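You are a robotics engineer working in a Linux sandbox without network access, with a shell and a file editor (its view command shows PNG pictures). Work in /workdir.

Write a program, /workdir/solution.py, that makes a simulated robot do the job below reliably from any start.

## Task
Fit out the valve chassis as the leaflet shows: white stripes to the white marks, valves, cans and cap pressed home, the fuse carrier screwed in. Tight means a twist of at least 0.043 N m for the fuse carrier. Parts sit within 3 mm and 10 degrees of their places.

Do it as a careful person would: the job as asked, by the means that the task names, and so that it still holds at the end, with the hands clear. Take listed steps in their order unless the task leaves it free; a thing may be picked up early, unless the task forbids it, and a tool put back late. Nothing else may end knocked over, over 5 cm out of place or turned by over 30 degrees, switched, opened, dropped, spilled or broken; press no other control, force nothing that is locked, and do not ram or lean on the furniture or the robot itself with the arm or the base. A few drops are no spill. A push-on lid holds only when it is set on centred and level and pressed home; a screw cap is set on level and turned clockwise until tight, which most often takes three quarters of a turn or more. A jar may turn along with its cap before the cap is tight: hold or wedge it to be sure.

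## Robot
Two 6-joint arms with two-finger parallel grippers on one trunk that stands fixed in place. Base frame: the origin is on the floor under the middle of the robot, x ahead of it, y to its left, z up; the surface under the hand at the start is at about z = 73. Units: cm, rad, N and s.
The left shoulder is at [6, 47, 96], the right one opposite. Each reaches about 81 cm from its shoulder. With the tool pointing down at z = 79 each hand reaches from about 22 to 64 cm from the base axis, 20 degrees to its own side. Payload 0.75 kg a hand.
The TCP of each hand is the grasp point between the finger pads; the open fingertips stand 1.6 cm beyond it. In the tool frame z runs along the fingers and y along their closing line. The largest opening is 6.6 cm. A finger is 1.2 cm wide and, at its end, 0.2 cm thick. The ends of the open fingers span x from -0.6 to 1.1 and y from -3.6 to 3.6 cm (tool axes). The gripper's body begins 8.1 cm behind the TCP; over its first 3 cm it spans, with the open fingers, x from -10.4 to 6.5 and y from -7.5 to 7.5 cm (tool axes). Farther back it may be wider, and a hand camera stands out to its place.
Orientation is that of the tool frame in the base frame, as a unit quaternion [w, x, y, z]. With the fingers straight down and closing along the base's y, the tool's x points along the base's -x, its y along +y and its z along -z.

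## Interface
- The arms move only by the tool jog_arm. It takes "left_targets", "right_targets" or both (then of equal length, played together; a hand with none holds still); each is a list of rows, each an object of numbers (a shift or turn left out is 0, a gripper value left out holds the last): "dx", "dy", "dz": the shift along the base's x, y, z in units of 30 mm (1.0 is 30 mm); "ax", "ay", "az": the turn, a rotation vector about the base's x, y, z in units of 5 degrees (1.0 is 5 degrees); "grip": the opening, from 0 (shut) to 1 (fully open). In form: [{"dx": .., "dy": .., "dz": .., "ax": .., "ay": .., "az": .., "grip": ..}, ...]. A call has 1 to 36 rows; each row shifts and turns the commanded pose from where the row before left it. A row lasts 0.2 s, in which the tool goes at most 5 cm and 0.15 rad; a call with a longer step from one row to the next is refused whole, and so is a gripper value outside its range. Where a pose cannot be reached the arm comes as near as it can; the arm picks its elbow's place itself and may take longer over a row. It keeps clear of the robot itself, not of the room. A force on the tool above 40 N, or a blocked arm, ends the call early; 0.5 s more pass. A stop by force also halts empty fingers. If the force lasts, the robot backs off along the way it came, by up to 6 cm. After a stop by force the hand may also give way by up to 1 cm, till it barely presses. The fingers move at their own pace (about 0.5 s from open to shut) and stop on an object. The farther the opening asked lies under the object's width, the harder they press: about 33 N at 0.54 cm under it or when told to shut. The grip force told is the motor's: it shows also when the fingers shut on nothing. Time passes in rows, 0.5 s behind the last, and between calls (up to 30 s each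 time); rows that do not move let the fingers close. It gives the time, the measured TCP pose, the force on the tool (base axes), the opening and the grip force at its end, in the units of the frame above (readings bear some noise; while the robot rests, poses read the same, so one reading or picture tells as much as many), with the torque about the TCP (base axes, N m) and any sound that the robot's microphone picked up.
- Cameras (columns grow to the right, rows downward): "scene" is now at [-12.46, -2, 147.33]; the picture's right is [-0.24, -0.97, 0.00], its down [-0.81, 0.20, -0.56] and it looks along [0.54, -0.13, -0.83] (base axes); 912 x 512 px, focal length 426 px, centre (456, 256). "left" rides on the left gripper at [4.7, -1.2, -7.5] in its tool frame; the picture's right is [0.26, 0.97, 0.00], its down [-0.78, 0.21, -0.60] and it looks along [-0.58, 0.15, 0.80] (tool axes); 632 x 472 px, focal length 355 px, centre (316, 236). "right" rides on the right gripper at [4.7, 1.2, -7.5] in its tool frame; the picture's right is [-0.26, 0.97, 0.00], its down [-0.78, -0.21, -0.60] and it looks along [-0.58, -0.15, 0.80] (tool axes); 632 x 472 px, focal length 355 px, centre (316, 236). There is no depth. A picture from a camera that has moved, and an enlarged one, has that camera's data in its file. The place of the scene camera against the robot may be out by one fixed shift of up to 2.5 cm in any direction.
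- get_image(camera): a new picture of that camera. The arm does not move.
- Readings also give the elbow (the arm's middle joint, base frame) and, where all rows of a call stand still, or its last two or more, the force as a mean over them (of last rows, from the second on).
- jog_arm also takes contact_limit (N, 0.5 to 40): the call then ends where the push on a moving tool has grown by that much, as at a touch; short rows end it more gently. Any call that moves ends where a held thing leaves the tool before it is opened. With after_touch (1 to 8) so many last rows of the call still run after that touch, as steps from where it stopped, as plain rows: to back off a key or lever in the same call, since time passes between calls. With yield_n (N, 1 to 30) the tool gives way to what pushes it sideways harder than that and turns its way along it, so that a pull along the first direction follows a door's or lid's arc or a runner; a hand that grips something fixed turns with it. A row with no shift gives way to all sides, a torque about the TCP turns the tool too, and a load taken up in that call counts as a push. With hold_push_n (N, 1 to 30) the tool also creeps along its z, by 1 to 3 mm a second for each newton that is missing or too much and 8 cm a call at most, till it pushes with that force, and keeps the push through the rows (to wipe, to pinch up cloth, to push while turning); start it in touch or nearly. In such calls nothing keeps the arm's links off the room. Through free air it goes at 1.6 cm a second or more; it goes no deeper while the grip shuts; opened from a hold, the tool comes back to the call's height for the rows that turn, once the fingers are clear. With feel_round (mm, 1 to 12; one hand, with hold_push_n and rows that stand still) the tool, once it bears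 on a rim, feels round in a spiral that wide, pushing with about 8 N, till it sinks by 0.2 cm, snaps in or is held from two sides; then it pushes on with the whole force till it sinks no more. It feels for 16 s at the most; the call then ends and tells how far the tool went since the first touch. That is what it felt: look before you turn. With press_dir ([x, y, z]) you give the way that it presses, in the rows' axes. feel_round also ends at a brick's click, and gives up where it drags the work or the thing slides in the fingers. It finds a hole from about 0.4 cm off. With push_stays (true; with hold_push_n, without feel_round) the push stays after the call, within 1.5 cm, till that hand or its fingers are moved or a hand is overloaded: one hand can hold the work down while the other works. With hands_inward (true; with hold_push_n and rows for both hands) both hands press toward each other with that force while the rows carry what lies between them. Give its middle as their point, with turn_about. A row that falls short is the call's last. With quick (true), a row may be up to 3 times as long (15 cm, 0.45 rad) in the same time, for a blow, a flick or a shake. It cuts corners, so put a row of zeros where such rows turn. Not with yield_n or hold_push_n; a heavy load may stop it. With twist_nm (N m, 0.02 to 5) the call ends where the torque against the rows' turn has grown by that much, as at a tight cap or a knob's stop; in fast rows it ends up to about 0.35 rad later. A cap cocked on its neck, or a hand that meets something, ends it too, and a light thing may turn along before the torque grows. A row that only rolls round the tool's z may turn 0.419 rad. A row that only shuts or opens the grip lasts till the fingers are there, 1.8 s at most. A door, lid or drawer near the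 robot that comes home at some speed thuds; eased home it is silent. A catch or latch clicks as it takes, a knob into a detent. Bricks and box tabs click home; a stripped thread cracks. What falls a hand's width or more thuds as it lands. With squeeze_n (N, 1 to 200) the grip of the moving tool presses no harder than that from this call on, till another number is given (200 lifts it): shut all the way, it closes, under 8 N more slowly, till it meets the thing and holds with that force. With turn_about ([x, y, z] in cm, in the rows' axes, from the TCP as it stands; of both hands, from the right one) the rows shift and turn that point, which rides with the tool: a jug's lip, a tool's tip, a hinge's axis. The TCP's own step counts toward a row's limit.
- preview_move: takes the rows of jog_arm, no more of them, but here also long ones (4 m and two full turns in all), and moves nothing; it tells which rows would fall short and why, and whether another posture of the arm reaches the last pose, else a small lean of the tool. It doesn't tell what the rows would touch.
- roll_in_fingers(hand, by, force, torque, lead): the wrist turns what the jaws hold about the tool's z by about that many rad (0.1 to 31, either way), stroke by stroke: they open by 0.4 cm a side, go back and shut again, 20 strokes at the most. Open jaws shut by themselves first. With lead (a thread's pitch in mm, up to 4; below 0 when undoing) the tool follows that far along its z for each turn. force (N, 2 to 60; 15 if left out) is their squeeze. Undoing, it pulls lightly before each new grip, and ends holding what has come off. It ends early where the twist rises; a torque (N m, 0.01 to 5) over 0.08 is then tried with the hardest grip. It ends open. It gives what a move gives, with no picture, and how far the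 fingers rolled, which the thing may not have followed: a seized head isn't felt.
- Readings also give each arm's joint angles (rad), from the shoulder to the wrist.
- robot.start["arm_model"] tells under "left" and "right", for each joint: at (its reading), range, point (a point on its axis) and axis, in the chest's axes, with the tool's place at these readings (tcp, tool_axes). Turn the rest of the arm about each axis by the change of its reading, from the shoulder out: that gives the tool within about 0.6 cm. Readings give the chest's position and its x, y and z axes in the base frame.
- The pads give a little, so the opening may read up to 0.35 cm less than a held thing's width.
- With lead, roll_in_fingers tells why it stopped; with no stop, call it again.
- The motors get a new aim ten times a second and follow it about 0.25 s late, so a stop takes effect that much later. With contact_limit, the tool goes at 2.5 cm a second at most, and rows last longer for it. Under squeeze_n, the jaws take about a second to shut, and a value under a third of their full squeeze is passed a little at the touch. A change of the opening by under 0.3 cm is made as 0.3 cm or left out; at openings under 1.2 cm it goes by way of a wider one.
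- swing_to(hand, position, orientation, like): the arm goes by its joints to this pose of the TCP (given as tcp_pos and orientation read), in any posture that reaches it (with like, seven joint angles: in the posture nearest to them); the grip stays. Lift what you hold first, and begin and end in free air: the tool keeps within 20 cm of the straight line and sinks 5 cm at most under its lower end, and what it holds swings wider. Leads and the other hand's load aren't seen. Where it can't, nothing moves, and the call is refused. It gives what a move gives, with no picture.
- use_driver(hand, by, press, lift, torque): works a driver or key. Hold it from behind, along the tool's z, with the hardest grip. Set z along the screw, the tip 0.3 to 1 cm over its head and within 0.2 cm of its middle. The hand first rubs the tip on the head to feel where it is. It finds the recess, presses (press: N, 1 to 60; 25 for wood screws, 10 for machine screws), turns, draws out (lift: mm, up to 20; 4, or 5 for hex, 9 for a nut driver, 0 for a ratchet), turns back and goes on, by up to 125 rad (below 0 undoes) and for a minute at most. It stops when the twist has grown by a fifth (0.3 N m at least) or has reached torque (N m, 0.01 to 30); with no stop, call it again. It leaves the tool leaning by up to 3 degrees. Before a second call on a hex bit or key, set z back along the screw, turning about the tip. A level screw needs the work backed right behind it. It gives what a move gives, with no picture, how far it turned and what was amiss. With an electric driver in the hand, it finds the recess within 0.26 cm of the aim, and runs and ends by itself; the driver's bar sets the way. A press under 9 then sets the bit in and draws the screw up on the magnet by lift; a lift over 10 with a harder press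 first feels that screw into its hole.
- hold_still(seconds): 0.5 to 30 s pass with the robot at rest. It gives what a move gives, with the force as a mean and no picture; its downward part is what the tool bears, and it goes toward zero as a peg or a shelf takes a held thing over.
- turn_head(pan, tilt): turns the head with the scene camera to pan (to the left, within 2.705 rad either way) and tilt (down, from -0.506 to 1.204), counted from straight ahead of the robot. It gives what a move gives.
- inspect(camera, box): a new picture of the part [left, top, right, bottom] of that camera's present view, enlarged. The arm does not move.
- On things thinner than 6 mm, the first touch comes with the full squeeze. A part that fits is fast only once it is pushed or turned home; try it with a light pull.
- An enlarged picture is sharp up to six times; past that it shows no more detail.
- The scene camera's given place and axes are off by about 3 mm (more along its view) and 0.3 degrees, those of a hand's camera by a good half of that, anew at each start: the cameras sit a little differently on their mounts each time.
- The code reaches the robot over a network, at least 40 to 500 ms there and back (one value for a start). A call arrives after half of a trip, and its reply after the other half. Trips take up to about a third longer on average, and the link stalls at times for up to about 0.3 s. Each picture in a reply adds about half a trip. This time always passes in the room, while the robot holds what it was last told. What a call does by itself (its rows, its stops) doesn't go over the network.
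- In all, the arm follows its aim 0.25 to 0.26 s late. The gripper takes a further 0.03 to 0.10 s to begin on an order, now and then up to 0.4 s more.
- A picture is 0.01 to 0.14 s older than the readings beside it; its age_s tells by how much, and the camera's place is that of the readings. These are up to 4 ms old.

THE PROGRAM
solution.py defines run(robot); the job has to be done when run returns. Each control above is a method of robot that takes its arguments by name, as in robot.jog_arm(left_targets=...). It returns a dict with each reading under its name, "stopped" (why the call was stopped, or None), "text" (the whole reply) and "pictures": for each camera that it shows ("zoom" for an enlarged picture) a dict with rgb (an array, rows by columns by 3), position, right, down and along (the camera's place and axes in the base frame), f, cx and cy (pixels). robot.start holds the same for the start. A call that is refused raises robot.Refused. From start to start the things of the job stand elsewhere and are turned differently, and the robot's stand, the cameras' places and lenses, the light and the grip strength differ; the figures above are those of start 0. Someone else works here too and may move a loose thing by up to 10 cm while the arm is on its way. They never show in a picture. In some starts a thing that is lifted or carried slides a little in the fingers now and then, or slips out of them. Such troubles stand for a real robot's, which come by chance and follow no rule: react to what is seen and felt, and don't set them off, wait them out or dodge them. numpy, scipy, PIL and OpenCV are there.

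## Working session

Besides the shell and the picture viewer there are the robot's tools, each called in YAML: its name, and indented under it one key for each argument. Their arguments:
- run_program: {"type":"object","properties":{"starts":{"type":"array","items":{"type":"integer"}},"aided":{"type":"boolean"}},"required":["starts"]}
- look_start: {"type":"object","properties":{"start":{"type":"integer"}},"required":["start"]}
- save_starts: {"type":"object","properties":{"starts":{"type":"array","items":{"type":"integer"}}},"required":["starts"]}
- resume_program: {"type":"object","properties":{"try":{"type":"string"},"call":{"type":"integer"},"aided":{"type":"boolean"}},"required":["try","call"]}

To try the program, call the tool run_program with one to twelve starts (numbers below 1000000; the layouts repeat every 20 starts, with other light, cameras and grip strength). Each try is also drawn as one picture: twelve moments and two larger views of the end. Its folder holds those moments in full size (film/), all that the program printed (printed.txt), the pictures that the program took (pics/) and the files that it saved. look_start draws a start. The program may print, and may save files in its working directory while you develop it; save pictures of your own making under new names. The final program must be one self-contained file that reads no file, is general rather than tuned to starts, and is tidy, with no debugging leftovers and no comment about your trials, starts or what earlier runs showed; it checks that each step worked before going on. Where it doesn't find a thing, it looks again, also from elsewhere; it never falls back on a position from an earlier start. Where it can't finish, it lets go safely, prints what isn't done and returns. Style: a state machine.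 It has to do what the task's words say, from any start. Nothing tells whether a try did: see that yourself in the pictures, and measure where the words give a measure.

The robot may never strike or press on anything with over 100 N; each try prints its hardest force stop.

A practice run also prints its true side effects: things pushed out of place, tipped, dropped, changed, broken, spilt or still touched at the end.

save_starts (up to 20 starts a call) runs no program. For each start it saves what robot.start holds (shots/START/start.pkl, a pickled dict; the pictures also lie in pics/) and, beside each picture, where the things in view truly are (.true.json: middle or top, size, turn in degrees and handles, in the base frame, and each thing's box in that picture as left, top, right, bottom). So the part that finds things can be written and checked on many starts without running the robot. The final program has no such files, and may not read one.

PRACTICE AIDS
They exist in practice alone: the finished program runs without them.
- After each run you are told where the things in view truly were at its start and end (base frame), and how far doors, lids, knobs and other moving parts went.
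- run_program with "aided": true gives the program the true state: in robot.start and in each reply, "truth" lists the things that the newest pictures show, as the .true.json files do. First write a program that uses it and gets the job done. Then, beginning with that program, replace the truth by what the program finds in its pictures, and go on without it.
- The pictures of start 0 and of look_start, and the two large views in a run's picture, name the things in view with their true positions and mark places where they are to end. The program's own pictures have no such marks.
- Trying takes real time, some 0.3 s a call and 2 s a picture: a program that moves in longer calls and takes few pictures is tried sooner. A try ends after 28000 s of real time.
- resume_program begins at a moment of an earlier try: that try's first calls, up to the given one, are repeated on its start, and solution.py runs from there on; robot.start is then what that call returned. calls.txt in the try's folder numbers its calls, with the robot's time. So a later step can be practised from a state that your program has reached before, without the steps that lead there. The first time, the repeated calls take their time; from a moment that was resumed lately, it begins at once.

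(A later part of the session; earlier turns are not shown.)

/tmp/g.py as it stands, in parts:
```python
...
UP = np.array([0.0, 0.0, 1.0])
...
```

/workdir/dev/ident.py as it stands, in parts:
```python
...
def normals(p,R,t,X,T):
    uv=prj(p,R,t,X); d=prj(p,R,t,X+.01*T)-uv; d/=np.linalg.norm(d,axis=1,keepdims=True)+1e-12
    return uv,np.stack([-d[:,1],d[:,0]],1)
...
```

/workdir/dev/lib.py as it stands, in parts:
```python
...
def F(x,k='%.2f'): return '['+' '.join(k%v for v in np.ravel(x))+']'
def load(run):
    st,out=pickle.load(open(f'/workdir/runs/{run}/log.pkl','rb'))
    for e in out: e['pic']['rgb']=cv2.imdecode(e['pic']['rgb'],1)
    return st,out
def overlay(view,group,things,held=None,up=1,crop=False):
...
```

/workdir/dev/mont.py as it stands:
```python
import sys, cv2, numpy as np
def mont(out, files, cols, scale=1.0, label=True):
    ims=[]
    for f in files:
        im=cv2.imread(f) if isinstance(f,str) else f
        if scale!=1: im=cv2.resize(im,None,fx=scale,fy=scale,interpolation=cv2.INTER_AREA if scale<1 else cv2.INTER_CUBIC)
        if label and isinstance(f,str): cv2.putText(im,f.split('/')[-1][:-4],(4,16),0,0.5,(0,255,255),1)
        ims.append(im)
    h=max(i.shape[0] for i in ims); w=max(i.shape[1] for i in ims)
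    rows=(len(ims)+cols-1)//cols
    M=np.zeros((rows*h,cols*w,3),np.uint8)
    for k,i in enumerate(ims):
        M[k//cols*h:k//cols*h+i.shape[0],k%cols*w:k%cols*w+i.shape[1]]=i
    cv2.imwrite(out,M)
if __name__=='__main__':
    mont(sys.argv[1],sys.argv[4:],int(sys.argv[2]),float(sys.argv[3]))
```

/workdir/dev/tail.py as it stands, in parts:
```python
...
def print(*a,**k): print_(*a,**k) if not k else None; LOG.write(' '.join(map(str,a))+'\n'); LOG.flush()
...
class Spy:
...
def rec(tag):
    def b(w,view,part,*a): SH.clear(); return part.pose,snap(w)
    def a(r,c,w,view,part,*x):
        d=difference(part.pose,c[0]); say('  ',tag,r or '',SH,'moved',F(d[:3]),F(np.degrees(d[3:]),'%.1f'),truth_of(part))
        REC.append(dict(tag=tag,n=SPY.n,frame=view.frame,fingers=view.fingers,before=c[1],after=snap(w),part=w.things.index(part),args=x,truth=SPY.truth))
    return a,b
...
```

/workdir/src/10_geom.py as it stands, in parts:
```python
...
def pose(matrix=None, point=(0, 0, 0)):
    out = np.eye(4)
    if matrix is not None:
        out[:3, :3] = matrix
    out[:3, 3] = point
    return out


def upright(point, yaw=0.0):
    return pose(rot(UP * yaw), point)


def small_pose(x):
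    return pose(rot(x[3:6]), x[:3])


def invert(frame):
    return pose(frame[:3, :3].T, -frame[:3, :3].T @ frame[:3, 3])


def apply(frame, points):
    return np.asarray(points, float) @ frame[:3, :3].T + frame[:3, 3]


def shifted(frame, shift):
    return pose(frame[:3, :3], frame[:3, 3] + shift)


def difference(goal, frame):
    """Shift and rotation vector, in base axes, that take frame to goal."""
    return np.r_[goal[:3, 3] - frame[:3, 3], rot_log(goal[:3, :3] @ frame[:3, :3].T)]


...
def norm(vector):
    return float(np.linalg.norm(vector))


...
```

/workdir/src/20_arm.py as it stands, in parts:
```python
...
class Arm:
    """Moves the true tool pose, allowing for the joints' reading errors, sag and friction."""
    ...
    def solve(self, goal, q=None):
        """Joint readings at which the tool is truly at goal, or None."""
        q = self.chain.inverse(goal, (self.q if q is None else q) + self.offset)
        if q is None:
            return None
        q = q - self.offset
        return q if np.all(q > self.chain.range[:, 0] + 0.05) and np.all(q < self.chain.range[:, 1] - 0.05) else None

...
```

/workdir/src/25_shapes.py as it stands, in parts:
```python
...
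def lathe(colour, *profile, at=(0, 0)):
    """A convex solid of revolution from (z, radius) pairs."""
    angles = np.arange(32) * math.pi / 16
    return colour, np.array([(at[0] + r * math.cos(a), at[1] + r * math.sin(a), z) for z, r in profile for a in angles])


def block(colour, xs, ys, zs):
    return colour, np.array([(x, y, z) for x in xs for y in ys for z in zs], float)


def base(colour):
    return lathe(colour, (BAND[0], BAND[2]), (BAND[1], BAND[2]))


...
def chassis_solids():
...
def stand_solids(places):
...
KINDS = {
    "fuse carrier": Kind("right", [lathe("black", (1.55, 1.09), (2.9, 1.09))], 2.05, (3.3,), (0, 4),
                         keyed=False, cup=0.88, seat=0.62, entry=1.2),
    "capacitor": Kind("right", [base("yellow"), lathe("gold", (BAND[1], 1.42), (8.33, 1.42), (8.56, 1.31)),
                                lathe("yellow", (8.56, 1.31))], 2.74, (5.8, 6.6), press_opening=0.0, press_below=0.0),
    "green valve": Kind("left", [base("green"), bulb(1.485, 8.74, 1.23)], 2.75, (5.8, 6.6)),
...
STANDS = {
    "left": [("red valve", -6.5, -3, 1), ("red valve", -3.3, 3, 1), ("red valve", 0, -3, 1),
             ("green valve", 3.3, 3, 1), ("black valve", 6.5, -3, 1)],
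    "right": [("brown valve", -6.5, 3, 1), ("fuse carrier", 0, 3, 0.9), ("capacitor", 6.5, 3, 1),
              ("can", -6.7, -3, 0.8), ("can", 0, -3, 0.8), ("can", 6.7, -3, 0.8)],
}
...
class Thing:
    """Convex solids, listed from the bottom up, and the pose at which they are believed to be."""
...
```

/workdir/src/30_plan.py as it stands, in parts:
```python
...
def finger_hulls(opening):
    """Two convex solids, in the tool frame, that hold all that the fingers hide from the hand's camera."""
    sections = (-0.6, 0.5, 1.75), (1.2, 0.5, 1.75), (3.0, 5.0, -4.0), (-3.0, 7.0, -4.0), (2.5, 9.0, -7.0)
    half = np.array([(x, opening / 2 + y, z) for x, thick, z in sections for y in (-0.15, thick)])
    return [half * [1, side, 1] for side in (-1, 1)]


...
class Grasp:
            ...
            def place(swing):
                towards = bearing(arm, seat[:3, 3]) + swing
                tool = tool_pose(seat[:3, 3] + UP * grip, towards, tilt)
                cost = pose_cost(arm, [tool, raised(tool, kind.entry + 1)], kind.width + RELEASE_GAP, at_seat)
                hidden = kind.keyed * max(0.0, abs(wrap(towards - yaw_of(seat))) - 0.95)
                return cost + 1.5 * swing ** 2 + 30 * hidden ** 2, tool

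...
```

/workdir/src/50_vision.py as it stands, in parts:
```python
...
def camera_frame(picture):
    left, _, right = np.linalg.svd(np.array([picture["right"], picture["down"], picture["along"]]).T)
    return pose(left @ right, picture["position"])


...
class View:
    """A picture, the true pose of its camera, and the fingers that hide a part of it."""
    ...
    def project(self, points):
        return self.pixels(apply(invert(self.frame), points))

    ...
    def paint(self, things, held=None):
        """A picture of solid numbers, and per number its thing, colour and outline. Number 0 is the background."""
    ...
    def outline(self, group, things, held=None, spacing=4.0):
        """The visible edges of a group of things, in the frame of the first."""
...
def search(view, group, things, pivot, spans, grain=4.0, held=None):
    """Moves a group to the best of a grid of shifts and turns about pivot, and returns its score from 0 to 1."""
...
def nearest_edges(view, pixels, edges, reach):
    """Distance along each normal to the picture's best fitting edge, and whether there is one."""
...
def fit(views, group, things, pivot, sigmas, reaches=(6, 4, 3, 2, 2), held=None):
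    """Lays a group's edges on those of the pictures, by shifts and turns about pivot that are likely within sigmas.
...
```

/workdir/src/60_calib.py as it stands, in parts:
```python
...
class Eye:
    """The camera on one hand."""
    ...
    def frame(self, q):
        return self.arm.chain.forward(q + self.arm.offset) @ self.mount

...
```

View /workdir/view/a.png

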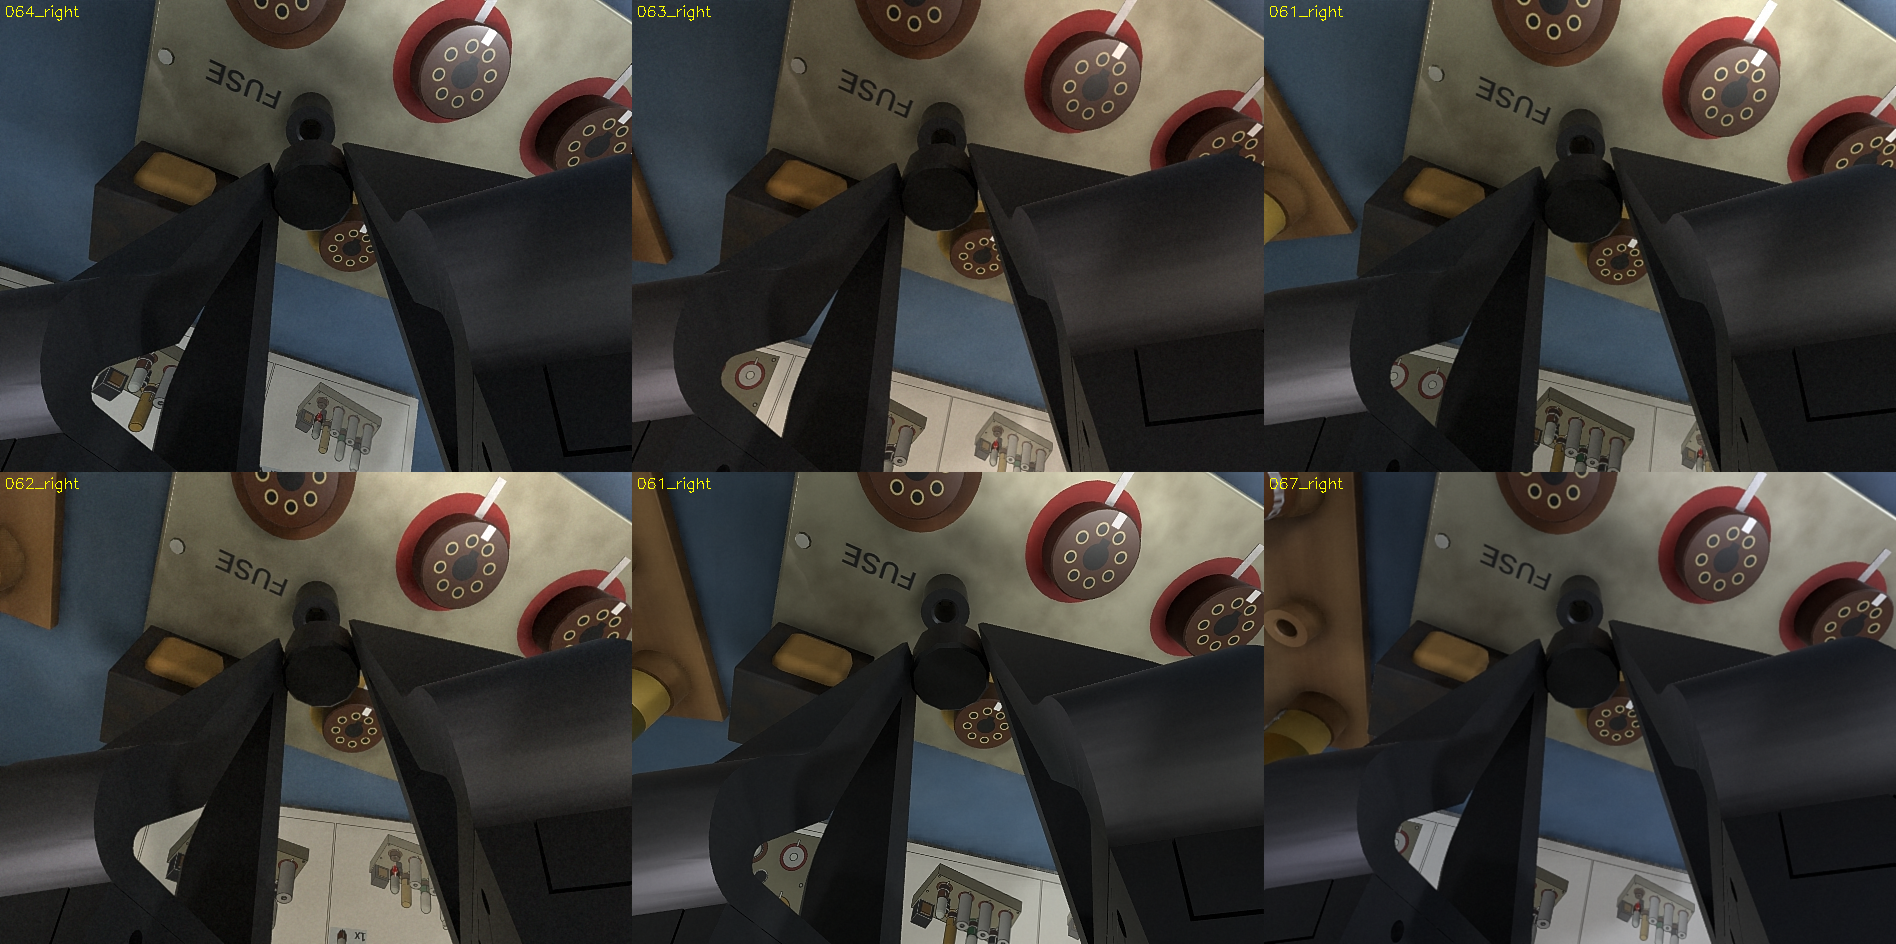

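```bash
cd /workdir && cat > dev/rec.py <<'EOF'
# dev: rebuilds views and worlds from rec.pkl
exec(open('/workdir/dev/lib.py').read())
NAMES={'white cap':'white top cap','can':'screening can','capacitor':'plug-in capacitor'}
def solids_of(name):
    if name=='chassis': return chassis_solids()
    if name=='leaflet': return [block("white", (0, 0.3), (-21, 21), (0, 30))]
    if name.endswith('stand'): return stand_solids(STANDS[name.split()[0]])
    return KINDS[name].solids
def things_of(snap):
    T=[Thing(n,solids_of(n),p.copy(),carrier=n not in KINDS,spin_known=k) for n,p,s,k in snap]
    for t,(n,p,s,k) in zip(T,snap): t.support=next((u for u in T if u.name==s),None)
    return T
def records(run):
    R=pickle.load(open(f'/workdir/runs/{run}/rec.pkl','rb'))
    P=[]
    for f in sorted(glob.glob(f'/workdir/runs/{run}/pics/*.json')):
        if f.endswith('true.json') or not ('left' in f.split('/')[-1] or 'right' in f.split('/')[-1]): continue
        P.append(f)
    P=sorted(P,key=lambda f:int(f.split('/')[-1].split('_')[0]))
    P=P[-len(R):] if 'pic' not in R[0] else None
    for k,r in enumerate(R):
        if P:
            j=json.load(open(P[k])); j['rgb']=cv2.imread(P[k][:-4]+'png')[...,::-1]; r['file']=P[k]
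        else:
            j=dict(r['pic']); j['rgb']=cv2.imdecode(j['rgb'],1)
        r['view']=View(j,r['frame'],r['fingers'])
    return R
def true_of(r,part,g):
    c=apply(part.pose,UP*part.height/2); T=[t for t in r['truth'] if t['name']==NAMES.get(part.name,part.name)]
    return min(T,key=lambda t:norm(t['centre']-(c-g))) if T else None
EOF
cat > /tmp/a.py <<'EOF'
exec(open('/workdir/dev/rec.py').read())
print(open('/workdir/runs/017_start1/pics/'+sorted(os.listdir('/workdir/runs/017_start1/pics'))[-2]).read())
for run in ('017_start1','018_start58'):
  R=records(run)
  print(R[3]['truth'][:2])
  for r in R:
    if r['tag']!='held': continue
    T=things_of(r['after']); part=T[r['part']]; ch=T[0]; v=r['view']
    t=true_of(r,part,ch.place-[52.3,-3,76.42])
    rel=lambda:apply(invert(ch.pose),apply(part.pose,UP*part.height/2))-(np.array(t['centre'])-[52.3,-3,76.42])
    e0=rel(); p0=ch.pose
    grp=[ch]+[u for u in T if u.support is ch]
    seat=upright([*part.place[:2],ch.place[2]+1.45])
    sh,cov=fit([v],grp,T,seat,[.5,.5,.5,.01,.01,.02],(6,4,3,2,2),part)
    d=difference(ch.pose@invert(p0)@seat,seat)
    print('%-13s'%part.name,F(e0),'->',F(rel()),'share %.2f'%sh,'d',F(d[:3]),F(np.degrees(d[3:]),'%.1f'),'sd',F(np.sqrt(np.diag(cov))[:3]))
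EOF
python3 /tmp/a.py
```

```text
{"position": [41.56, -16.15, 89.52], "right": [-0.4346, 0.8916, 0.1267], "down": [0.4817, 0.1113, 0.8692], "along": [0.761, 0.4388, -0.4778], "f": 354.7, "cx": 316.0, "cy": 236.0, "age_s": 0.12}
[{'name': 'fuse carrier', 'centre': [52.1, -9.6, 78.2], 'size': [2.2, 2.2, 2.9], 'yaw': -168.0, 'tilt': 0, 'foot_top_z': [76.7, 79.6]}, {'name': 'black valve', 'centre': [55.8, 16.1, 79.2], 'size': [3.2, 3.2, 10.5], 'yaw': -105.0, 'tilt': 0, 'foot_top_z': [74.0, 84.5]}]
fuse carrier  [-0.06 -0.09 -0.08] -> [-0.02 -0.11 -0.10] share 0.92 d [-0.04 0.02 0.02] [0.0 0.0 0.1] sd [0.01 0.01 0.02]
capacitor     [-0.11 -0.16 0.10] -> [0.02 -0.17 0.04] share 0.98 d [-0.11 -0.00 0.06] [-0.1 -0.1 -0.1] sd [0.02 0.02 0.04]
capacitor     [-0.09 -0.17 0.15] -> [0.06 -0.17 0.10] share 0.91 d [-0.13 -0.01 0.05] [-0.1 -0.1 -0.2] sd [0.02 0.01 0.02]
green valve   [-0.17 -0.03 0.23] -> [-0.08 0.08 0.21] share 0.89 d [-0.12 -0.12 0.01] [-0.0 0.2 -0.3] sd [0.03 0.03 0.04]
black valve   [-0.15 0.05 0.10] -> [0.03 0.05 0.10] share 0.88 d [-0.17 -0.01 0.00] [-0.1 -0.1 0.1] sd [0.02 0.01 0.03]
white cap     [-0.03 0.06 0.05] -> [0.05 0.12 0.03] share 0.85 d [-0.10 -0.02 0.02] [0.2 0.1 -0.1] sd [0.02 0.02 0.04]
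red valve     [-0.16 0.14 0.30] -> [-0.09 0.10 0.22] share 0.90 d [-0.08 0.04 0.07] [-0.1 0.0 -0.2] sd [0.01 0.01 0.02]
red valve     [-0.21 0.13 0.26] -> [-0.14 0.09 0.23] share 0.87 d [-0.06 0.02 0.03] [-0.2 -0.1 -0.1] sd [0.01 0.01 0.01]
red valve     [-0.14 0.04 0.21] -> [-0.05 0.10 0.15] share 0.87 d [-0.09 -0.04 0.05] [0.2 0.0 0.0] sd [0.01 0.01 0.02]
can           [-0.21 -0.21 0.16] -> [-0.16 -0.18 0.17] share 0.91 d [-0.06 -0.06 -0.01] [-0.1 0.1 -0.3] sd [0.04 0.07 0.05]
can           [-0.06 -0.13 0.10] -> [0.01 -0.12 0.10] share 0.87 d [-0.07 -0.05 0.00] [-0.2 -0.0 -0.1] sd [0.02 0.02 0.04]
can           [-0.14 -0.15 0.07] -> [-0.12 -0.07 0.11] share 0.89 d [-0.01 -0.03 -0.05] [0.2 -0.0 0.2] sd [0.02 0.01 0.02]
brown valve   [-0.10 -0.14 0.12] -> [-0.00 -0.09 -0.01] share 0.89 d [-0.09 -0.04 0.13] [0.0 -0.1 -0.2] sd [0.01 0.01 0.03]
[{'name': 'fuse carrier', 'centre': [52.1, -9.6, 78.2], 'size': [2.2, 2.2, 2.9], 'yaw': 34.0, 'tilt': 0, 'foot_top_z': [76.7, 79.6]}, {'name': 'black valve', 'centre': [55.4, 17.7, 79.2], 'size': [3.2, 3.2, 10.5], 'yaw': -98.0, 'tilt': 0, 'foot_top_z': [74.0, 84.5]}]
fuse carrier  [-0.12 -0.03 0.07] -> [-0.12 -0.05 0.02] share 0.93 d [-0.00 0.01 0.05] [-0.1 -0.0 -0.0] sd [0.01 0.01 0.02]
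capacitor     [-0.14 -0.10 0.17] -> [-0.11 -0.09 0.18] share 0.94 d [-0.02 -0.01 -0.01] [0.1 -0.1 0.2] sd [0.02 0.01 0.02]
green valve   [-0.13 0.22 0.17] -> [-0.01 0.16 0.12] share 0.90 d [-0.12 0.08 0.05] [0.1 0.0 0.0] sd [0.04 0.04 0.06]
black valve   [-0.03 0.04 0.14] -> [0.07 0.07 0.08] share 0.91 d [-0.07 -0.04 0.07] [-0.1 -0.2 0.1] sd [0.02 0.01 0.03]
white cap     [-0.02 0.11 0.13] -> [0.07 0.14 0.05] share 0.86 d [-0.09 -0.01 0.08] [0.1 -0.0 0.0] sd [0.02 0.02 0.04]
red valve     [-0.10 0.12 0.16] -> [-0.07 0.02 0.16] share 0.89 d [-0.04 0.11 -0.00] [0.0 0.1 -0.1] sd [0.01 0.01 0.02]
red valve     [-0.13 0.23 0.14] -> [-0.09 0.09 0.12] share 0.90 d [-0.05 0.14 0.02] [0.0 0.1 -0.1] sd [0.01 0.01 0.02]
red valve     [-0.17 0.19 0.23] -> [-0.14 0.07 0.21] share 0.89 d [-0.03 0.12 0.02] [-0.0 0.1 -0.1] sd [0.01 0.01 0.02]
red valve     [-0.15 0.06 0.21] -> [-0.13 0.02 0.19] share 0.86 d [-0.01 0.02 0.03] [-0.2 -0.1 -0.1] sd [0.01 0.01 0.01]
red valve     [-0.16 0.18 0.22] -> [-0.16 0.12 0.18] share 0.87 d [0.00 0.05 0.04] [-0.2 -0.0 -0.1] sd [0.01 0.01 0.01]
red valve     [-0.13 0.11 0.21] -> [-0.12 0.06 0.17] share 0.86 d [-0.01 0.04 0.04] [-0.2 -0.0 -0.1] sd [0.01 0.01 0.01]
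red valve     [-0.05 0.13 0.17] -> [-0.06 0.19 0.07] share 0.90 d [0.01 -0.03 0.10] [0.3 0.0 0.1] sd [0.01 0.01 0.02]
can           [-0.09 -0.20 0.15] -> [-0.14 -0.11 0.15] share 0.78 d [0.02 -0.12 0.00] [-0.2 0.2 0.3] sd [0.05 0.07 0.06]
can           [-0.00 -0.15 0.09] -> [-0.00 -0.14 0.12] share 0.86 d [0.03 -0.04 -0.03] [-0.1 -0.1 0.1] sd [0.02 0.02 0.03]
can           [-0.16 -0.13 0.16] -> [-0.17 -0.04 0.19] share 0.87 d [0.02 -0.05 -0.03] [0.2 -0.0 0.2] sd [0.02 0.01 0.02]
brown valve   [-0.13 -0.13 0.20] -> [-0.06 -0.09 0.07] share 0.83 d [-0.07 -0.05 0.13] [-0.1 -0.0 -0.1] sd [0.02 0.01 0.03]
```

```bash
cd /workdir && cat > /tmp/a.py <<'EOF'
exec(open('/workdir/dev/rec.py').read())
ims=[]
for run in ('018_start58',):
  R=records(run); seen=set()
  print({t['name']:t['size'] for r in R for t in r['truth']})
  for r in R:
    if r['tag']!='held': continue
    T=things_of(r['after']); part=T[r['part']]; ch=T[0]; v=r['view']
    if part.name in seen or part.name=='fuse carrier' or part.name=='black valve': continue
    seen.add(part.name)
    t=true_of(r,part,ch.place-[52.3,-3,76.42])
    grp=[ch]+[u for u in T if u.support is ch]
    seat=upright([*part.place[:2],ch.place[2]+1.45])
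    fit([v],grp,T,seat,[.5,.5,.5,.01,.01,.02],(6,4,3,2,2),part)
    im=overlay(v,[part],T,part,2)
    c=apply(ch.pose,np.array(t['centre'])-[52.3,-3,76.42]); part.pose=shifted(part.pose,c-apply(part.pose,UP*part.height/2))
    e=v.outline([part],T,part); uv=v.project(apply(part.pose,e.points))
    for u in uv: cv2.circle(im,tuple((((u+.5)*2-.5)*8).astype(int).tolist()),7,(0,255,255),-1,cv2.LINE_AA,3)
    ims.append(im[100:944,340:940])
mont('/workdir/view/a.png',ims,3)
EOF
python3 /tmp/a.py
```

```text
{'fuse carrier': [2.2, 2.2, 2.9], 'black valve': [3.2, 3.2, 10.5], 'green valve': [3.0, 3.0, 8.7], 'plug-in capacitor': [2.9, 2.9, 8.6], 'white top cap': [1.8, 1.8, 1.7], 'red valve': [2.9, 2.9, 7.1], 'screening can': [3.4, 3.4, 7.8], 'brown valve': [2.9, 2.9, 8.1], 'small valve stand': [11.4, 19.0, 2.4], 'valve chassis': [26.0, 15.6, 7.4], 'leaflet': [42.0, 19.3, 26.5], 'scrap tray': [10.0, 13.0, 2.5], 'valve stand': [11.4, 19.0, 2.4], 'new winding': [5.2, 5.2, 3.4], 'burnt winding': [5.2, 5.2, 3.4]}
```

View /workdir/view/a.png

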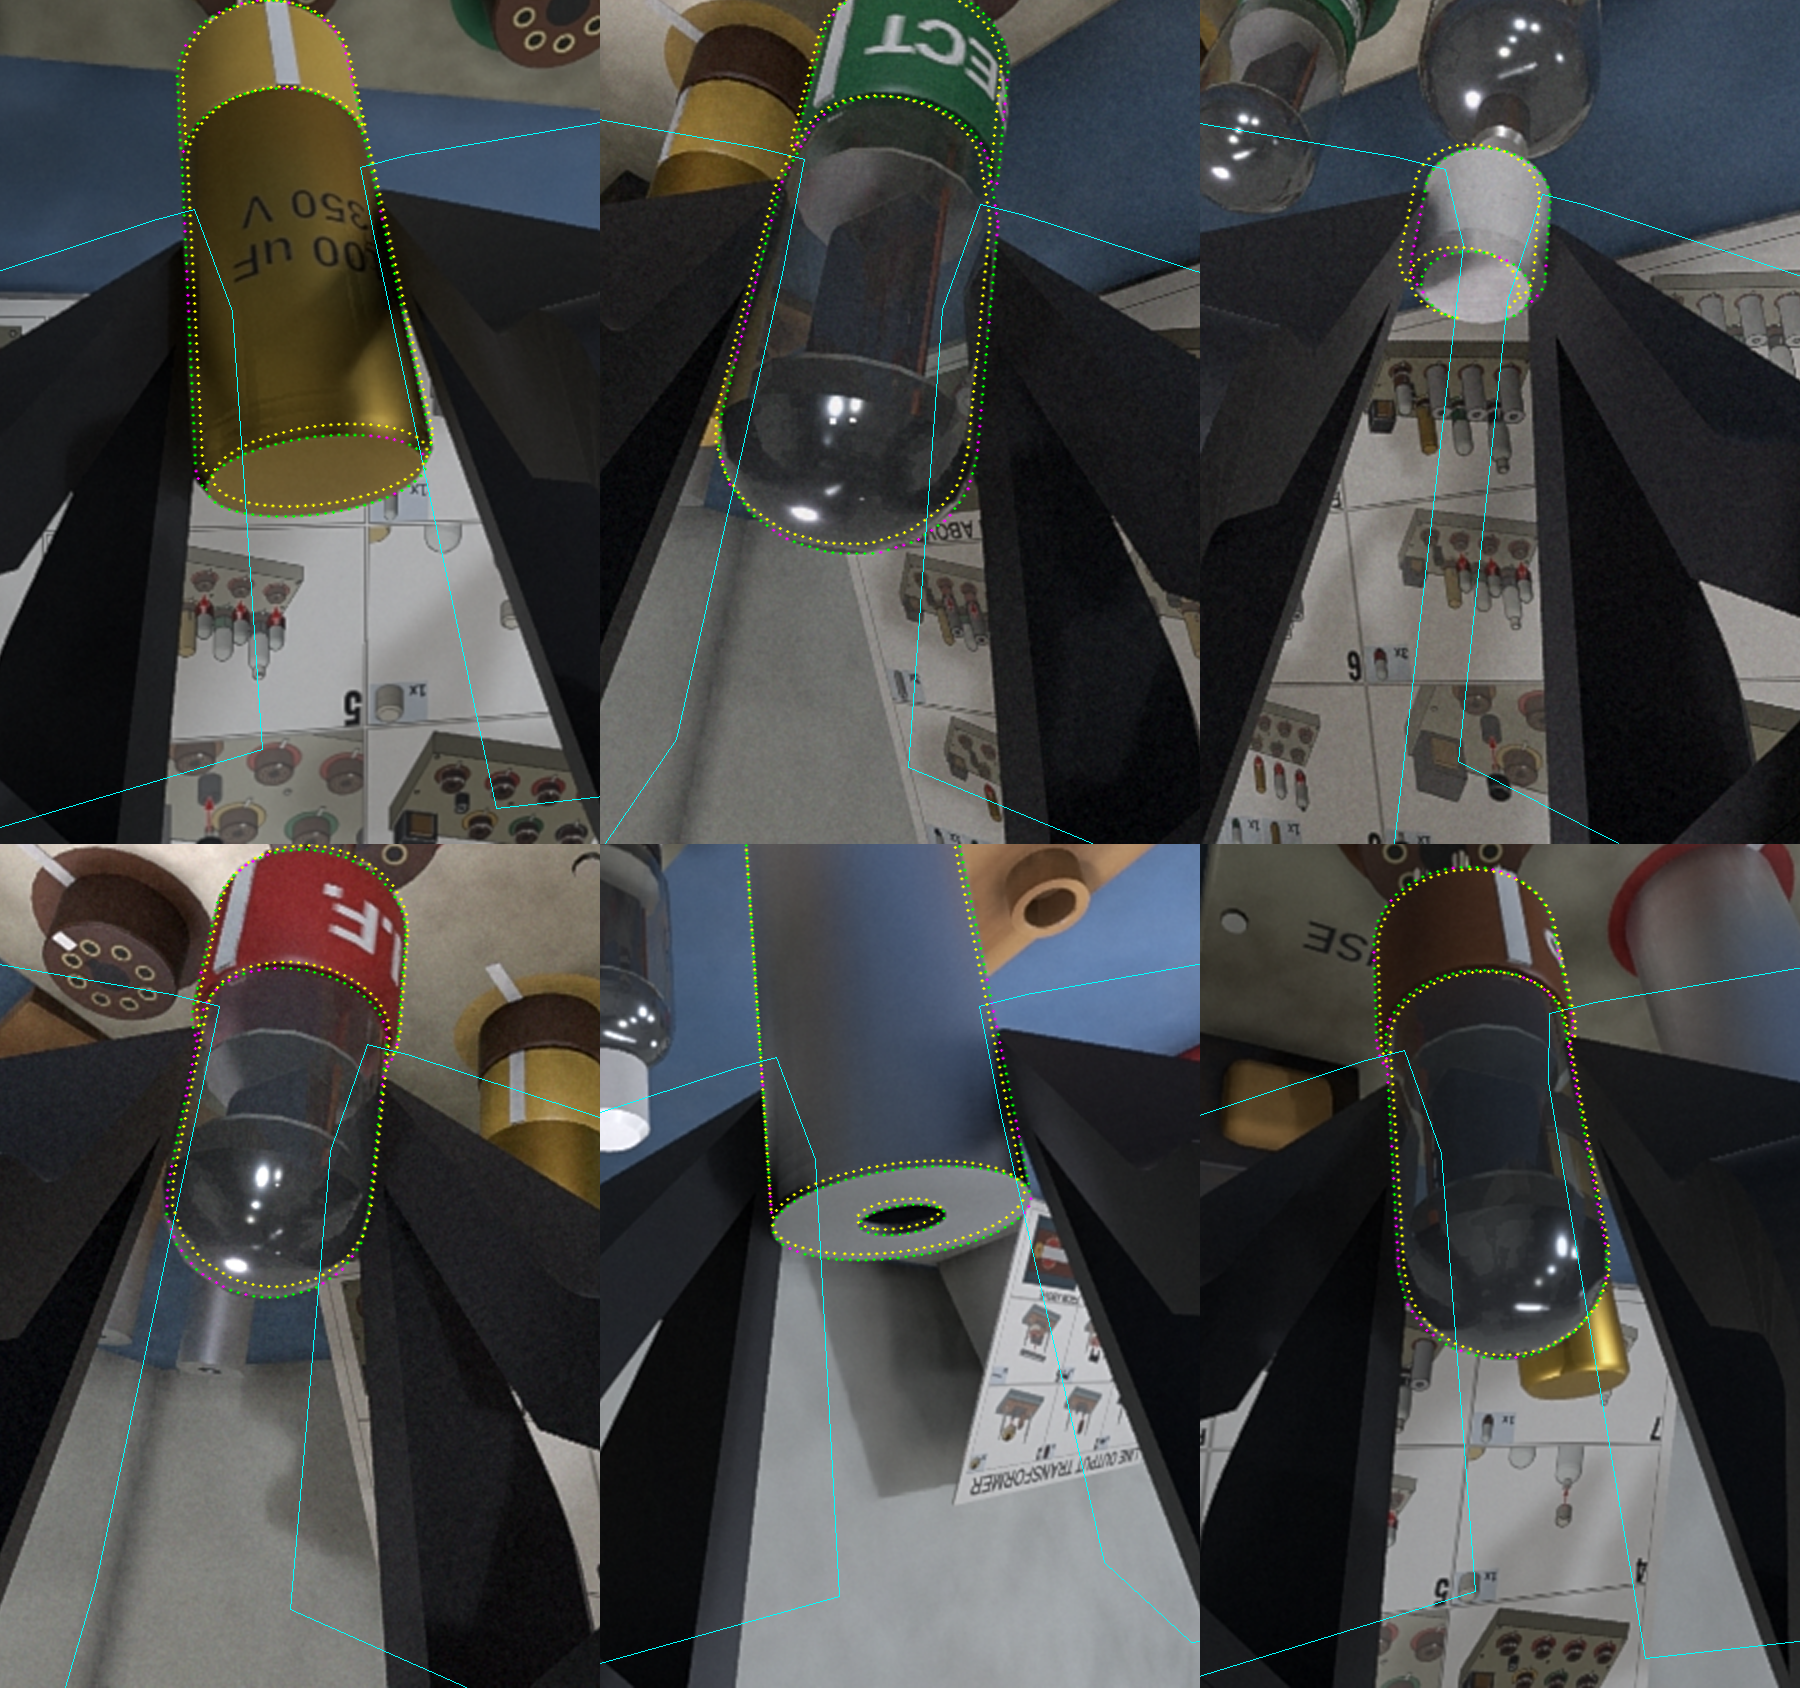

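```bash
cd /workdir && cat dev/v4.py
```

```text
from lib import *
class R: pass
class S(str): pass
P=dict(lo=1.4,hi=3.5,br=1.45,neck=1.25,sh=.9,rr=1.3,rt=7.1,rd=1.2,nr=1.3,nt=8.1,nd=1.2,gr=1.5,gt=8.7,gd=1.3,kr=1.6,kt=9.5,kd=1.3,sr=.45,st=10.5,
 cr=1.45,c1=8.3,ct=8.6,c2=1.2,canr=1.7,cant=7.8,canh=.6,pr=.9,p1=1.42,pt=1.7,p2=.72,f0=1.5,f1=2.9,fr=1.09,
 Lx0=-9.5,Lx1=9.5,Ly0=-5.7,Ly1=5.7,Rx0=-9.5,Rx1=9.5,Ry0=-5.7,Ry1=5.7,bz=.8,cup=1.55,cupz=2.4,fcup=.9,lp=3.25,ly=3.,rp=6.5,rc=6.7,ry=3.,
 tx0=3.3,tx1=6.9,ty0=-12.6,ty1=-8.3,tz=3.95,ap=3.45,x0=-7.8,x1=7.75,y0=-13.,y1=13.,ring=2.148,sock=1.516,sz=1.44,hole=.454,m0=2.82,mw=.178,hx=-.18,hy=-6.665,hr=.9,hz=1.76)
if os.path.exists('P.json'): P.update(json.load(open('P.json')))
def build(kind,P):
    g=type('o',(),P)
    def bulb(r,t,d):
        arc=[(t-d+d*math.sin(a),r*math.cos(a)) for a in np.linspace(0,1.45,6)]
        return [lathe('glass',(g.hi,g.neck),(g.hi+g.sh,r),*arc)]
    if kind=='chassis':
        sd=(g.x0,g.x1),(g.y0,g.y1); s=[block('apron',*sd,(-g.ap,0)),block('plate',*sd,(0,))]
        for c,*at in SOCKETS: s+=[lathe(c,(0,g.ring),at=at),block('white',(at[0]-g.m0,at[0]-1.5),(at[1]-g.mw,at[1]+g.mw),(0,)),lathe('socket',(0,g.sock),(g.sz,g.sock),at=at),lathe('hole',(g.sz,g.hole),at=at)]
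        s+=[lathe('black',(0,g.hr),(g.hz,g.hr),at=(g.hx,g.hy)),block('iron',(g.tx0,g.tx1),(g.ty0,g.ty1),(0,g.tz))]
    elif kind in 'LR':
        sd=(P[kind+'x0'],P[kind+'x1']),(P[kind+'y0'],P[kind+'y1']); s=[block('wood side',*sd,(0,g.bz)),block('wood',*sd,(g.bz,))]
        for k,x,y,z in places(kind,P):
            r=g.fcup if k[0]=='f' else g.cup
            if k!='can': s+=[lathe('wood side',(g.bz,r),(g.cupz,r),at=(x,y)),lathe('wood',(g.cupz,r),at=(x,y))]
    elif kind=='fuse carrier': s=[lathe('black',(g.f0,g.fr),(g.f1,g.fr))]
    elif kind=='white cap': s=[lathe('cap side',(0,g.pr),(g.p1,g.pr),(g.pt,g.p2)),lathe('white',(g.pt,g.p2))]
    elif kind=='can': s=[lathe('steel',(0,g.canr),(g.cant,g.canr)),lathe('lid',(g.cant,g.canr)),lathe('hole',(g.cant,g.canh))]
    elif kind=='capacitor': s=[lathe('yellow',(g.lo,g.br),(g.hi,g.br)),lathe('gold',(g.hi,g.cr),(g.c1,g.cr),(g.ct,g.c2)),lathe('yellow',(g.ct,g.c2))]
    else:
        c=kind.split()[0]; k=dict(red='r',brown='n',green='g',black='k')[c]; s=[lathe(c,(g.lo,g.br),(g.hi,g.br))]+bulb(P[k+'r'],P[k+'t'],P[k+'d'])
        if c=='black': s.append(lathe('lid',(g.kt,g.sr),(g.st,g.sr)))
    out=[]
    for i,(c,p) in enumerate(s): c=S(c); c.k=i; out.append((c,p))
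    return out
def places(k,P):
    g=type('o',(),P)
    if k=='L': return [(n,[-6.5,-3.3,0,3.3,6.5][i],g.ly*(-1)**(i+1),1) for i,n in enumerate(['red valve']*3+['green valve','black valve'])]
    return [('brown valve',-g.rp,g.ry,1),('fuse carrier',0,g.ry,.9),('capacitor',g.rp,g.ry,1)]+[('can',g.rc*i,-g.ry,.8) for i in (-1,0,1)]
def group(kind,T,P):
    G=[Thing(kind,build(kind,P),T,kind in('L','R','chassis'))]
    if kind in 'LR': G+=[Thing(k,build(k,P),T@upright([x,y,z])) for k,x,y,z in places(kind,P)]
    return G
def pic(f):
    p=json.load(open(f+'.json')); p['rgb']=cv2.imread(f+'.png')[...,::-1]; return p
if __name__=='__main__':
  if not os.path.exists('obs.pkl'):
    O=[]
    for run,C,chp in pickle.load(open('cal.pkl','rb')):
        st,out=load(run); r=R(); r.start=st; TR={t['name']:t for e in out for t in e['truth']}
        for e in out:
            if not e['side']: continue
            eye=Eye(Arm(r,e['side'])); eye.arm.offset,eye.error,_=C[e['side']]; eye.arm.q=e['q']; eye.arm.opening=6.6; v=eye.view(e['pic'])
            if e['tag']=='chassis': k,T='chassis',chp
            elif e['tag']=='cap': k,T='white cap',upright([*TR['white top cap']['centre'][:2],73])
            else: t=TR['valve stand' if e['side']=='left' else 'small valve stand']; k=e['side'][0].upper(); T=upright([*t['centre'][:2],73],D(t['yaw']+90))
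            G=group(k,T,P)
            if k!='chassis':
                search(v,G,G,T,[1.2,1.2,0,0,0,.04*(k in 'LR')],3); s=fit([v],G,G,G[0].pose,[1,1,.3*(k in 'LR')+.01,.01,.01,.1*(k in 'LR')+.001])[0]; print(run,k,'%.2f'%s,F(G[0].pose[:3,3]-T[:3,3]),F(np.degrees(difference(G[0].pose,T)[3:])),F(chp[:3,3]-[52.3,-3,76.45]))
            O.append([v,k,G[0].pose,False])
    A='/workdir/runs/011_start0/pics/'; B='/workdir/runs/013_start0/pics/'
    for f,k,gh in [(A+'018_left','green valve',5.6),(A+'021_left','green valve',5.6),(A+'068_left','black valve',5.6),(A+'071_left','black valve',5.6),(A+'122_left','white cap',1.8),(A+'160_left','red valve',5.3),(A+'164_left','red valve',5.3),(B+'306_left','red valve',5.3),(A+'209_right','can',6),(B+'233_right','capacitor',5.6),(B+'237_right','capacitor',5.6),(B+'020_right','fuse carrier',2.8)]:
        p=pic(f); side=f.split('_')[-1]; st=pickle.load(open('/workdir/shots/0/start.pkl','rb')); r=R(); r.start=st; eye=Eye(Arm(r,side)); v=View(p,camera_frame(p)); tool=v.frame@invert(eye.mount)
        piv=upright(tool[:3,3],math.atan2(-tool[0,1],tool[1,1])); G=group(k,shifted(piv,-UP*gh),P)
        s=search(v,G,G,piv,[.6,.4,1.4,.06,.06,0],4,G[0]); s2=fit([v],G,G,piv,[.5,.3,.5,.05,.08,.001],held=G[0])[0]; print(k,'%.2f %.2f'%(s,s2),F((invert(piv)@G[0].pose)[:3,3])); O.append([v,k,G[0].pose,True])
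    pickle.dump([(v.__dict__,*o) for v,*o in O],open('obs.pkl','wb'))
  O=[]
  for d,*o in pickle.load(open('obs.pkl','rb')): v=View.__new__(View); v.__dict__=d; O.append([v,*o])
  names=list(P); P0=dict(P)
  for it,reach in enumerate(map(int,sys.argv[1:])):
    H=np.eye(len(names))/.15**2; b=np.zeros(len(names))
    for n in ('ly','ry','rp','rc','cupz','st','ct','cant','pt','f1','Lx0','Lx1','Rx0','Rx1','canr','pr','fr','p2','p1'): H[names.index(n),names.index(n)]+=1e9
    cache={k:[group(k,np.eye(4),dict(P,**{n:P[n]+.01})) for n in names]+[group(k,np.eye(4),P)] for k in {o[1] for o in O}}
    for o in O:
        v,k,T,held=o; G=group(k,T,P); h=G[0] if held else None; small=k in('white cap','fuse carrier')
        sig=np.array([.5,.5,.2,.02,.02,.001] if held or small else [.3,.3,.2,.01,.01,.02]); fit([v],G,G,T,sig,(reach,reach),h); o[2]=T=G[0].pose
        e=v.outline(G,G,h); X=apply(T,e.points); uv=v.project(X); gap,ok=nearest_edges(v,uv,e,reach); num,sol=v.paint(G,h); ids=num[tuple(np.rint(uv-e.normals*1.2).astype(int).T[::-1])]
        J=np.zeros((len(uv),len(names))); base=cache[k][-1]
        for i in set(ids):
            th,c,_=sol[i]
            if th is None: continue
            ti=G.index(th); m=ids==i; p0=apply(base[ti].pose,base[ti].solids[c.k][1]); h0=(v.project(apply(T,p0))@e.normals[m].T).max(0)
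            for j,g in enumerate(cache[k][:-1]):
                p1=apply(g[ti].pose,g[ti].solids[c.k][1])
                if np.abs(p1-p0).max()>1e-6: J[m,j]=((v.project(apply(T,p1))@e.normals[m].T).max(0)-h0)/.01
        ok&=np.abs(J).max(1)<300
        K=np.array([((v.project(apply(T@small_pose(a*1e-4),e.points))-uv)*e.normals).sum(1)*1e4 for a in np.eye(6)]).T; w=ok/(1+(gap/(reach/3))**2)*.5
        KK=np.linalg.inv(K.T*w@K+np.diag(1/sig**2)); JK=J.T*w@K; H+=J.T*w@J-JK@KK@JK.T; b+=J.T@(w*gap)-JK@KK@(K.T@(w*gap))
    d=np.linalg.solve(H,b)*1.3
    for n,x in zip(names,d): P[n]+=x
    print('it',it,np.abs(d).max(),flush=True)
  print(' '.join('%s=%.3f'%(n,P[n]) for n in names)); json.dump(P,open('P.json','w')); pickle.dump([(v.__dict__,*o) for v,*o in O],open('obs.pkl','wb'))
  ims=[]
  for v,k,T,held in O:
      if held: G=group(k,T,P); ims.append(overlay(v,G,G,G[0],1.5,True))
  mont('/workdir/view/a.png',[ims[i] for i in (0,2,4,5,7,8,9,11)],8)
```

```bash
cd /workdir && cat > dev/v5.py <<'EOF'
exec(open('/workdir/dev/rec.py').read())
class S(str): pass
P=dict(x0=-7.75,x1=7.75,y0=-13.,y1=13.,ap=3.05,ring=2.14,sock=1.5,sz=1.45,hole=.446,m0=2.8,mw=.178,hx=-.2,hy=-6.6,hr=.89,hz=1.8,tx0=3.69,tx1=7.2,ty0=-12.7,ty1=-8.5,tz=3.98,
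  ax=-4.,bx=4.2,y_0=9.8,y_1=3.6,y_2=-2.6,y_3=-9.2)
def build(P):
    g=type('o',(),P); sd=(g.x0,g.x1),(g.y0,g.y1); s=[block('apron',*sd,(-g.ap,0)),block('plate',*sd,(0,))]
    for c,at in [('red',(g.ax,g.y_0)),('red',(g.ax,g.y_1)),('red',(g.ax,g.y_2)),('brown',(g.ax,g.y_3)),('black',(g.bx,g.y_0)),('green',(g.bx,g.y_1)),('yellow',(g.bx,g.y_2))]:
        s+=[lathe(c,(0,g.ring),at=at),block('white',(at[0]-g.m0,at[0]-1.5),(at[1]-g.mw,at[1]+g.mw),(0,)),lathe('socket',(0,g.sock),(g.sz,g.sock),at=at),lathe('hole',(g.sz,g.hole),at=at)]
    s+=[lathe('black',(0,g.hr),(g.hz,g.hr),at=(g.hx,g.hy)),block('iron',(g.tx0,g.tx1),(g.ty0,g.ty1),(0,g.tz))]
    out=[]
    for i,(c,p) in enumerate(s): c=S(c); c.k=i; out.append((c,p))
    return out
O=[]
for run in ('018_start24','018_start37','018_start42','018_start46','018_start49'):
    fs=sorted(f for f in glob.glob(f'/workdir/runs/{run}/pics/*.png') if f.endswith(('left.png','right.png')))[:14]
    R=records(run); T0=things_of(R[0]['after']); r0=R[0]
    for f in fs:
        j=json.load(open(f[:-3]+'json')); j['rgb']=cv2.imread(f)[...,::-1]
        side='left' if 'left' in f.split('/')[-1] else 'right'
        ang=0.26*(1 if side=='left' else -1); 
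        v=View(j,camera_frame(j)); st=pickle.load(open('/workdir/shots/0/start.pkl','rb')); rb=type('o',(),dict(start=st)); eye=Eye(Arm(rb,side))
        tool=v.frame@invert(eye.mount); v.fingers=[apply(tool,h) for h in finger_hulls(6.6)]
        ch=Thing('chassis',build(P),upright([52.3,-3,76.42]),True)
        search(v,[ch],[ch],v.frame,np.array([0,0,8,1,1,.6])*.16,6.); search(v,[ch],[ch],v.frame,[0,0,1,.03,.03,.04],3.)
        sh=fit([v],[ch],[ch],ch.pose,[1,1,1,.1,.1,.1],(8,8,6,4,3,2,2))[0]
        if sh>.7: O.append([v,ch.pose])
    v=R[-1]['view']; O.append([v,things_of(R[-1]['after'])[0].pose])
print(len(O))
names=list(P)
for it,reach in enumerate((3,2,2,2,2)):
    H=np.eye(len(names))/.15**2; b=np.zeros(len(names))
    for n in ('ax','y_0','y_3'): H[names.index(n),names.index(n)]+=1e9
    var=[build(dict(P,**{n:P[n]+.01})) for n in names]; base=build(P); shs=[]
    for o in O:
        v,T=o; G=[Thing('c',base,T,True)]; sig=np.array([.3,.3,.3,.02,.02,.02]); shs.append(fit([v],G,G,T,sig,(reach,reach))[0]); o[1]=T=G[0].pose
        e=v.outline(G,G); X=apply(T,e.points); uv=v.project(X); gap,ok=nearest_edges(v,uv,e,reach); num,sol=v.paint(G); ids=num[tuple(np.rint(uv-e.normals*1.2).astype(int).T[::-1])]
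        J=np.zeros((len(uv),len(names)))
        for i in set(ids):
            th,c,_=sol[i]
            if th is None: continue
            m=ids==i; p0=base[c.k][1]; h0=(v.project(apply(T,p0))@e.normals[m].T).max(0)
            for j,g in enumerate(var):
                p1=g[c.k][1]
                if np.abs(p1-p0).max()>1e-6: J[m,j]=((v.project(apply(T,p1))@e.normals[m].T).max(0)-h0)/.01
        ok&=np.abs(J).max(1)<300
        K=np.array([((v.project(apply(T@small_pose(a*1e-4),e.points))-uv)*e.normals).sum(1)*1e4 for a in np.eye(6)]).T; w=ok/(1+(gap/(reach/3))**2)*.5
        KK=np.linalg.inv(K.T*w@K+np.diag(1/sig**2)); JK=J.T*w@K; H+=J.T*w@J-JK@KK@JK.T; b+=J.T@(w*gap)-JK@KK@(K.T@(w*gap))
    d=np.linalg.solve(H,b)*1.2
    for n,x in zip(names,d): P[n]+=x
    print('it',it,np.abs(d).max(),np.mean(shs),flush=True)
print(' '.join('%s=%.3f'%(n,P[n]) for n in names))
EOF
time python3 dev/v5.py
```

```text
74
it 0 0.0744610155429318 0.8961549041689285
it 1 0.021006958296096872 0.9258509552619667
it 2 0.008629335119372073 0.9290330730746487
it 3 0.007566024208222121 0.932060920088283
it 4 0.008366090342916022 0.9334779458646831
x0=-7.754 x1=7.640 y0=-12.915 y1=12.926 ap=3.029 ring=2.137 sock=1.503 sz=1.447 hole=0.443 m0=2.797 mw=0.173 hx=-0.211 hy=-6.602 hr=0.891 hz=1.794 tx0=3.624 tx1=7.130 ty0=-12.662 ty1=-8.421 tz=3.948 ax=-4.000 bx=4.187 y_0=9.800 y_1=3.600 y_2=-2.602 y_3=-9.200
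real	1m13.227s
user	1m11.162s
sys	0m2.716s
```

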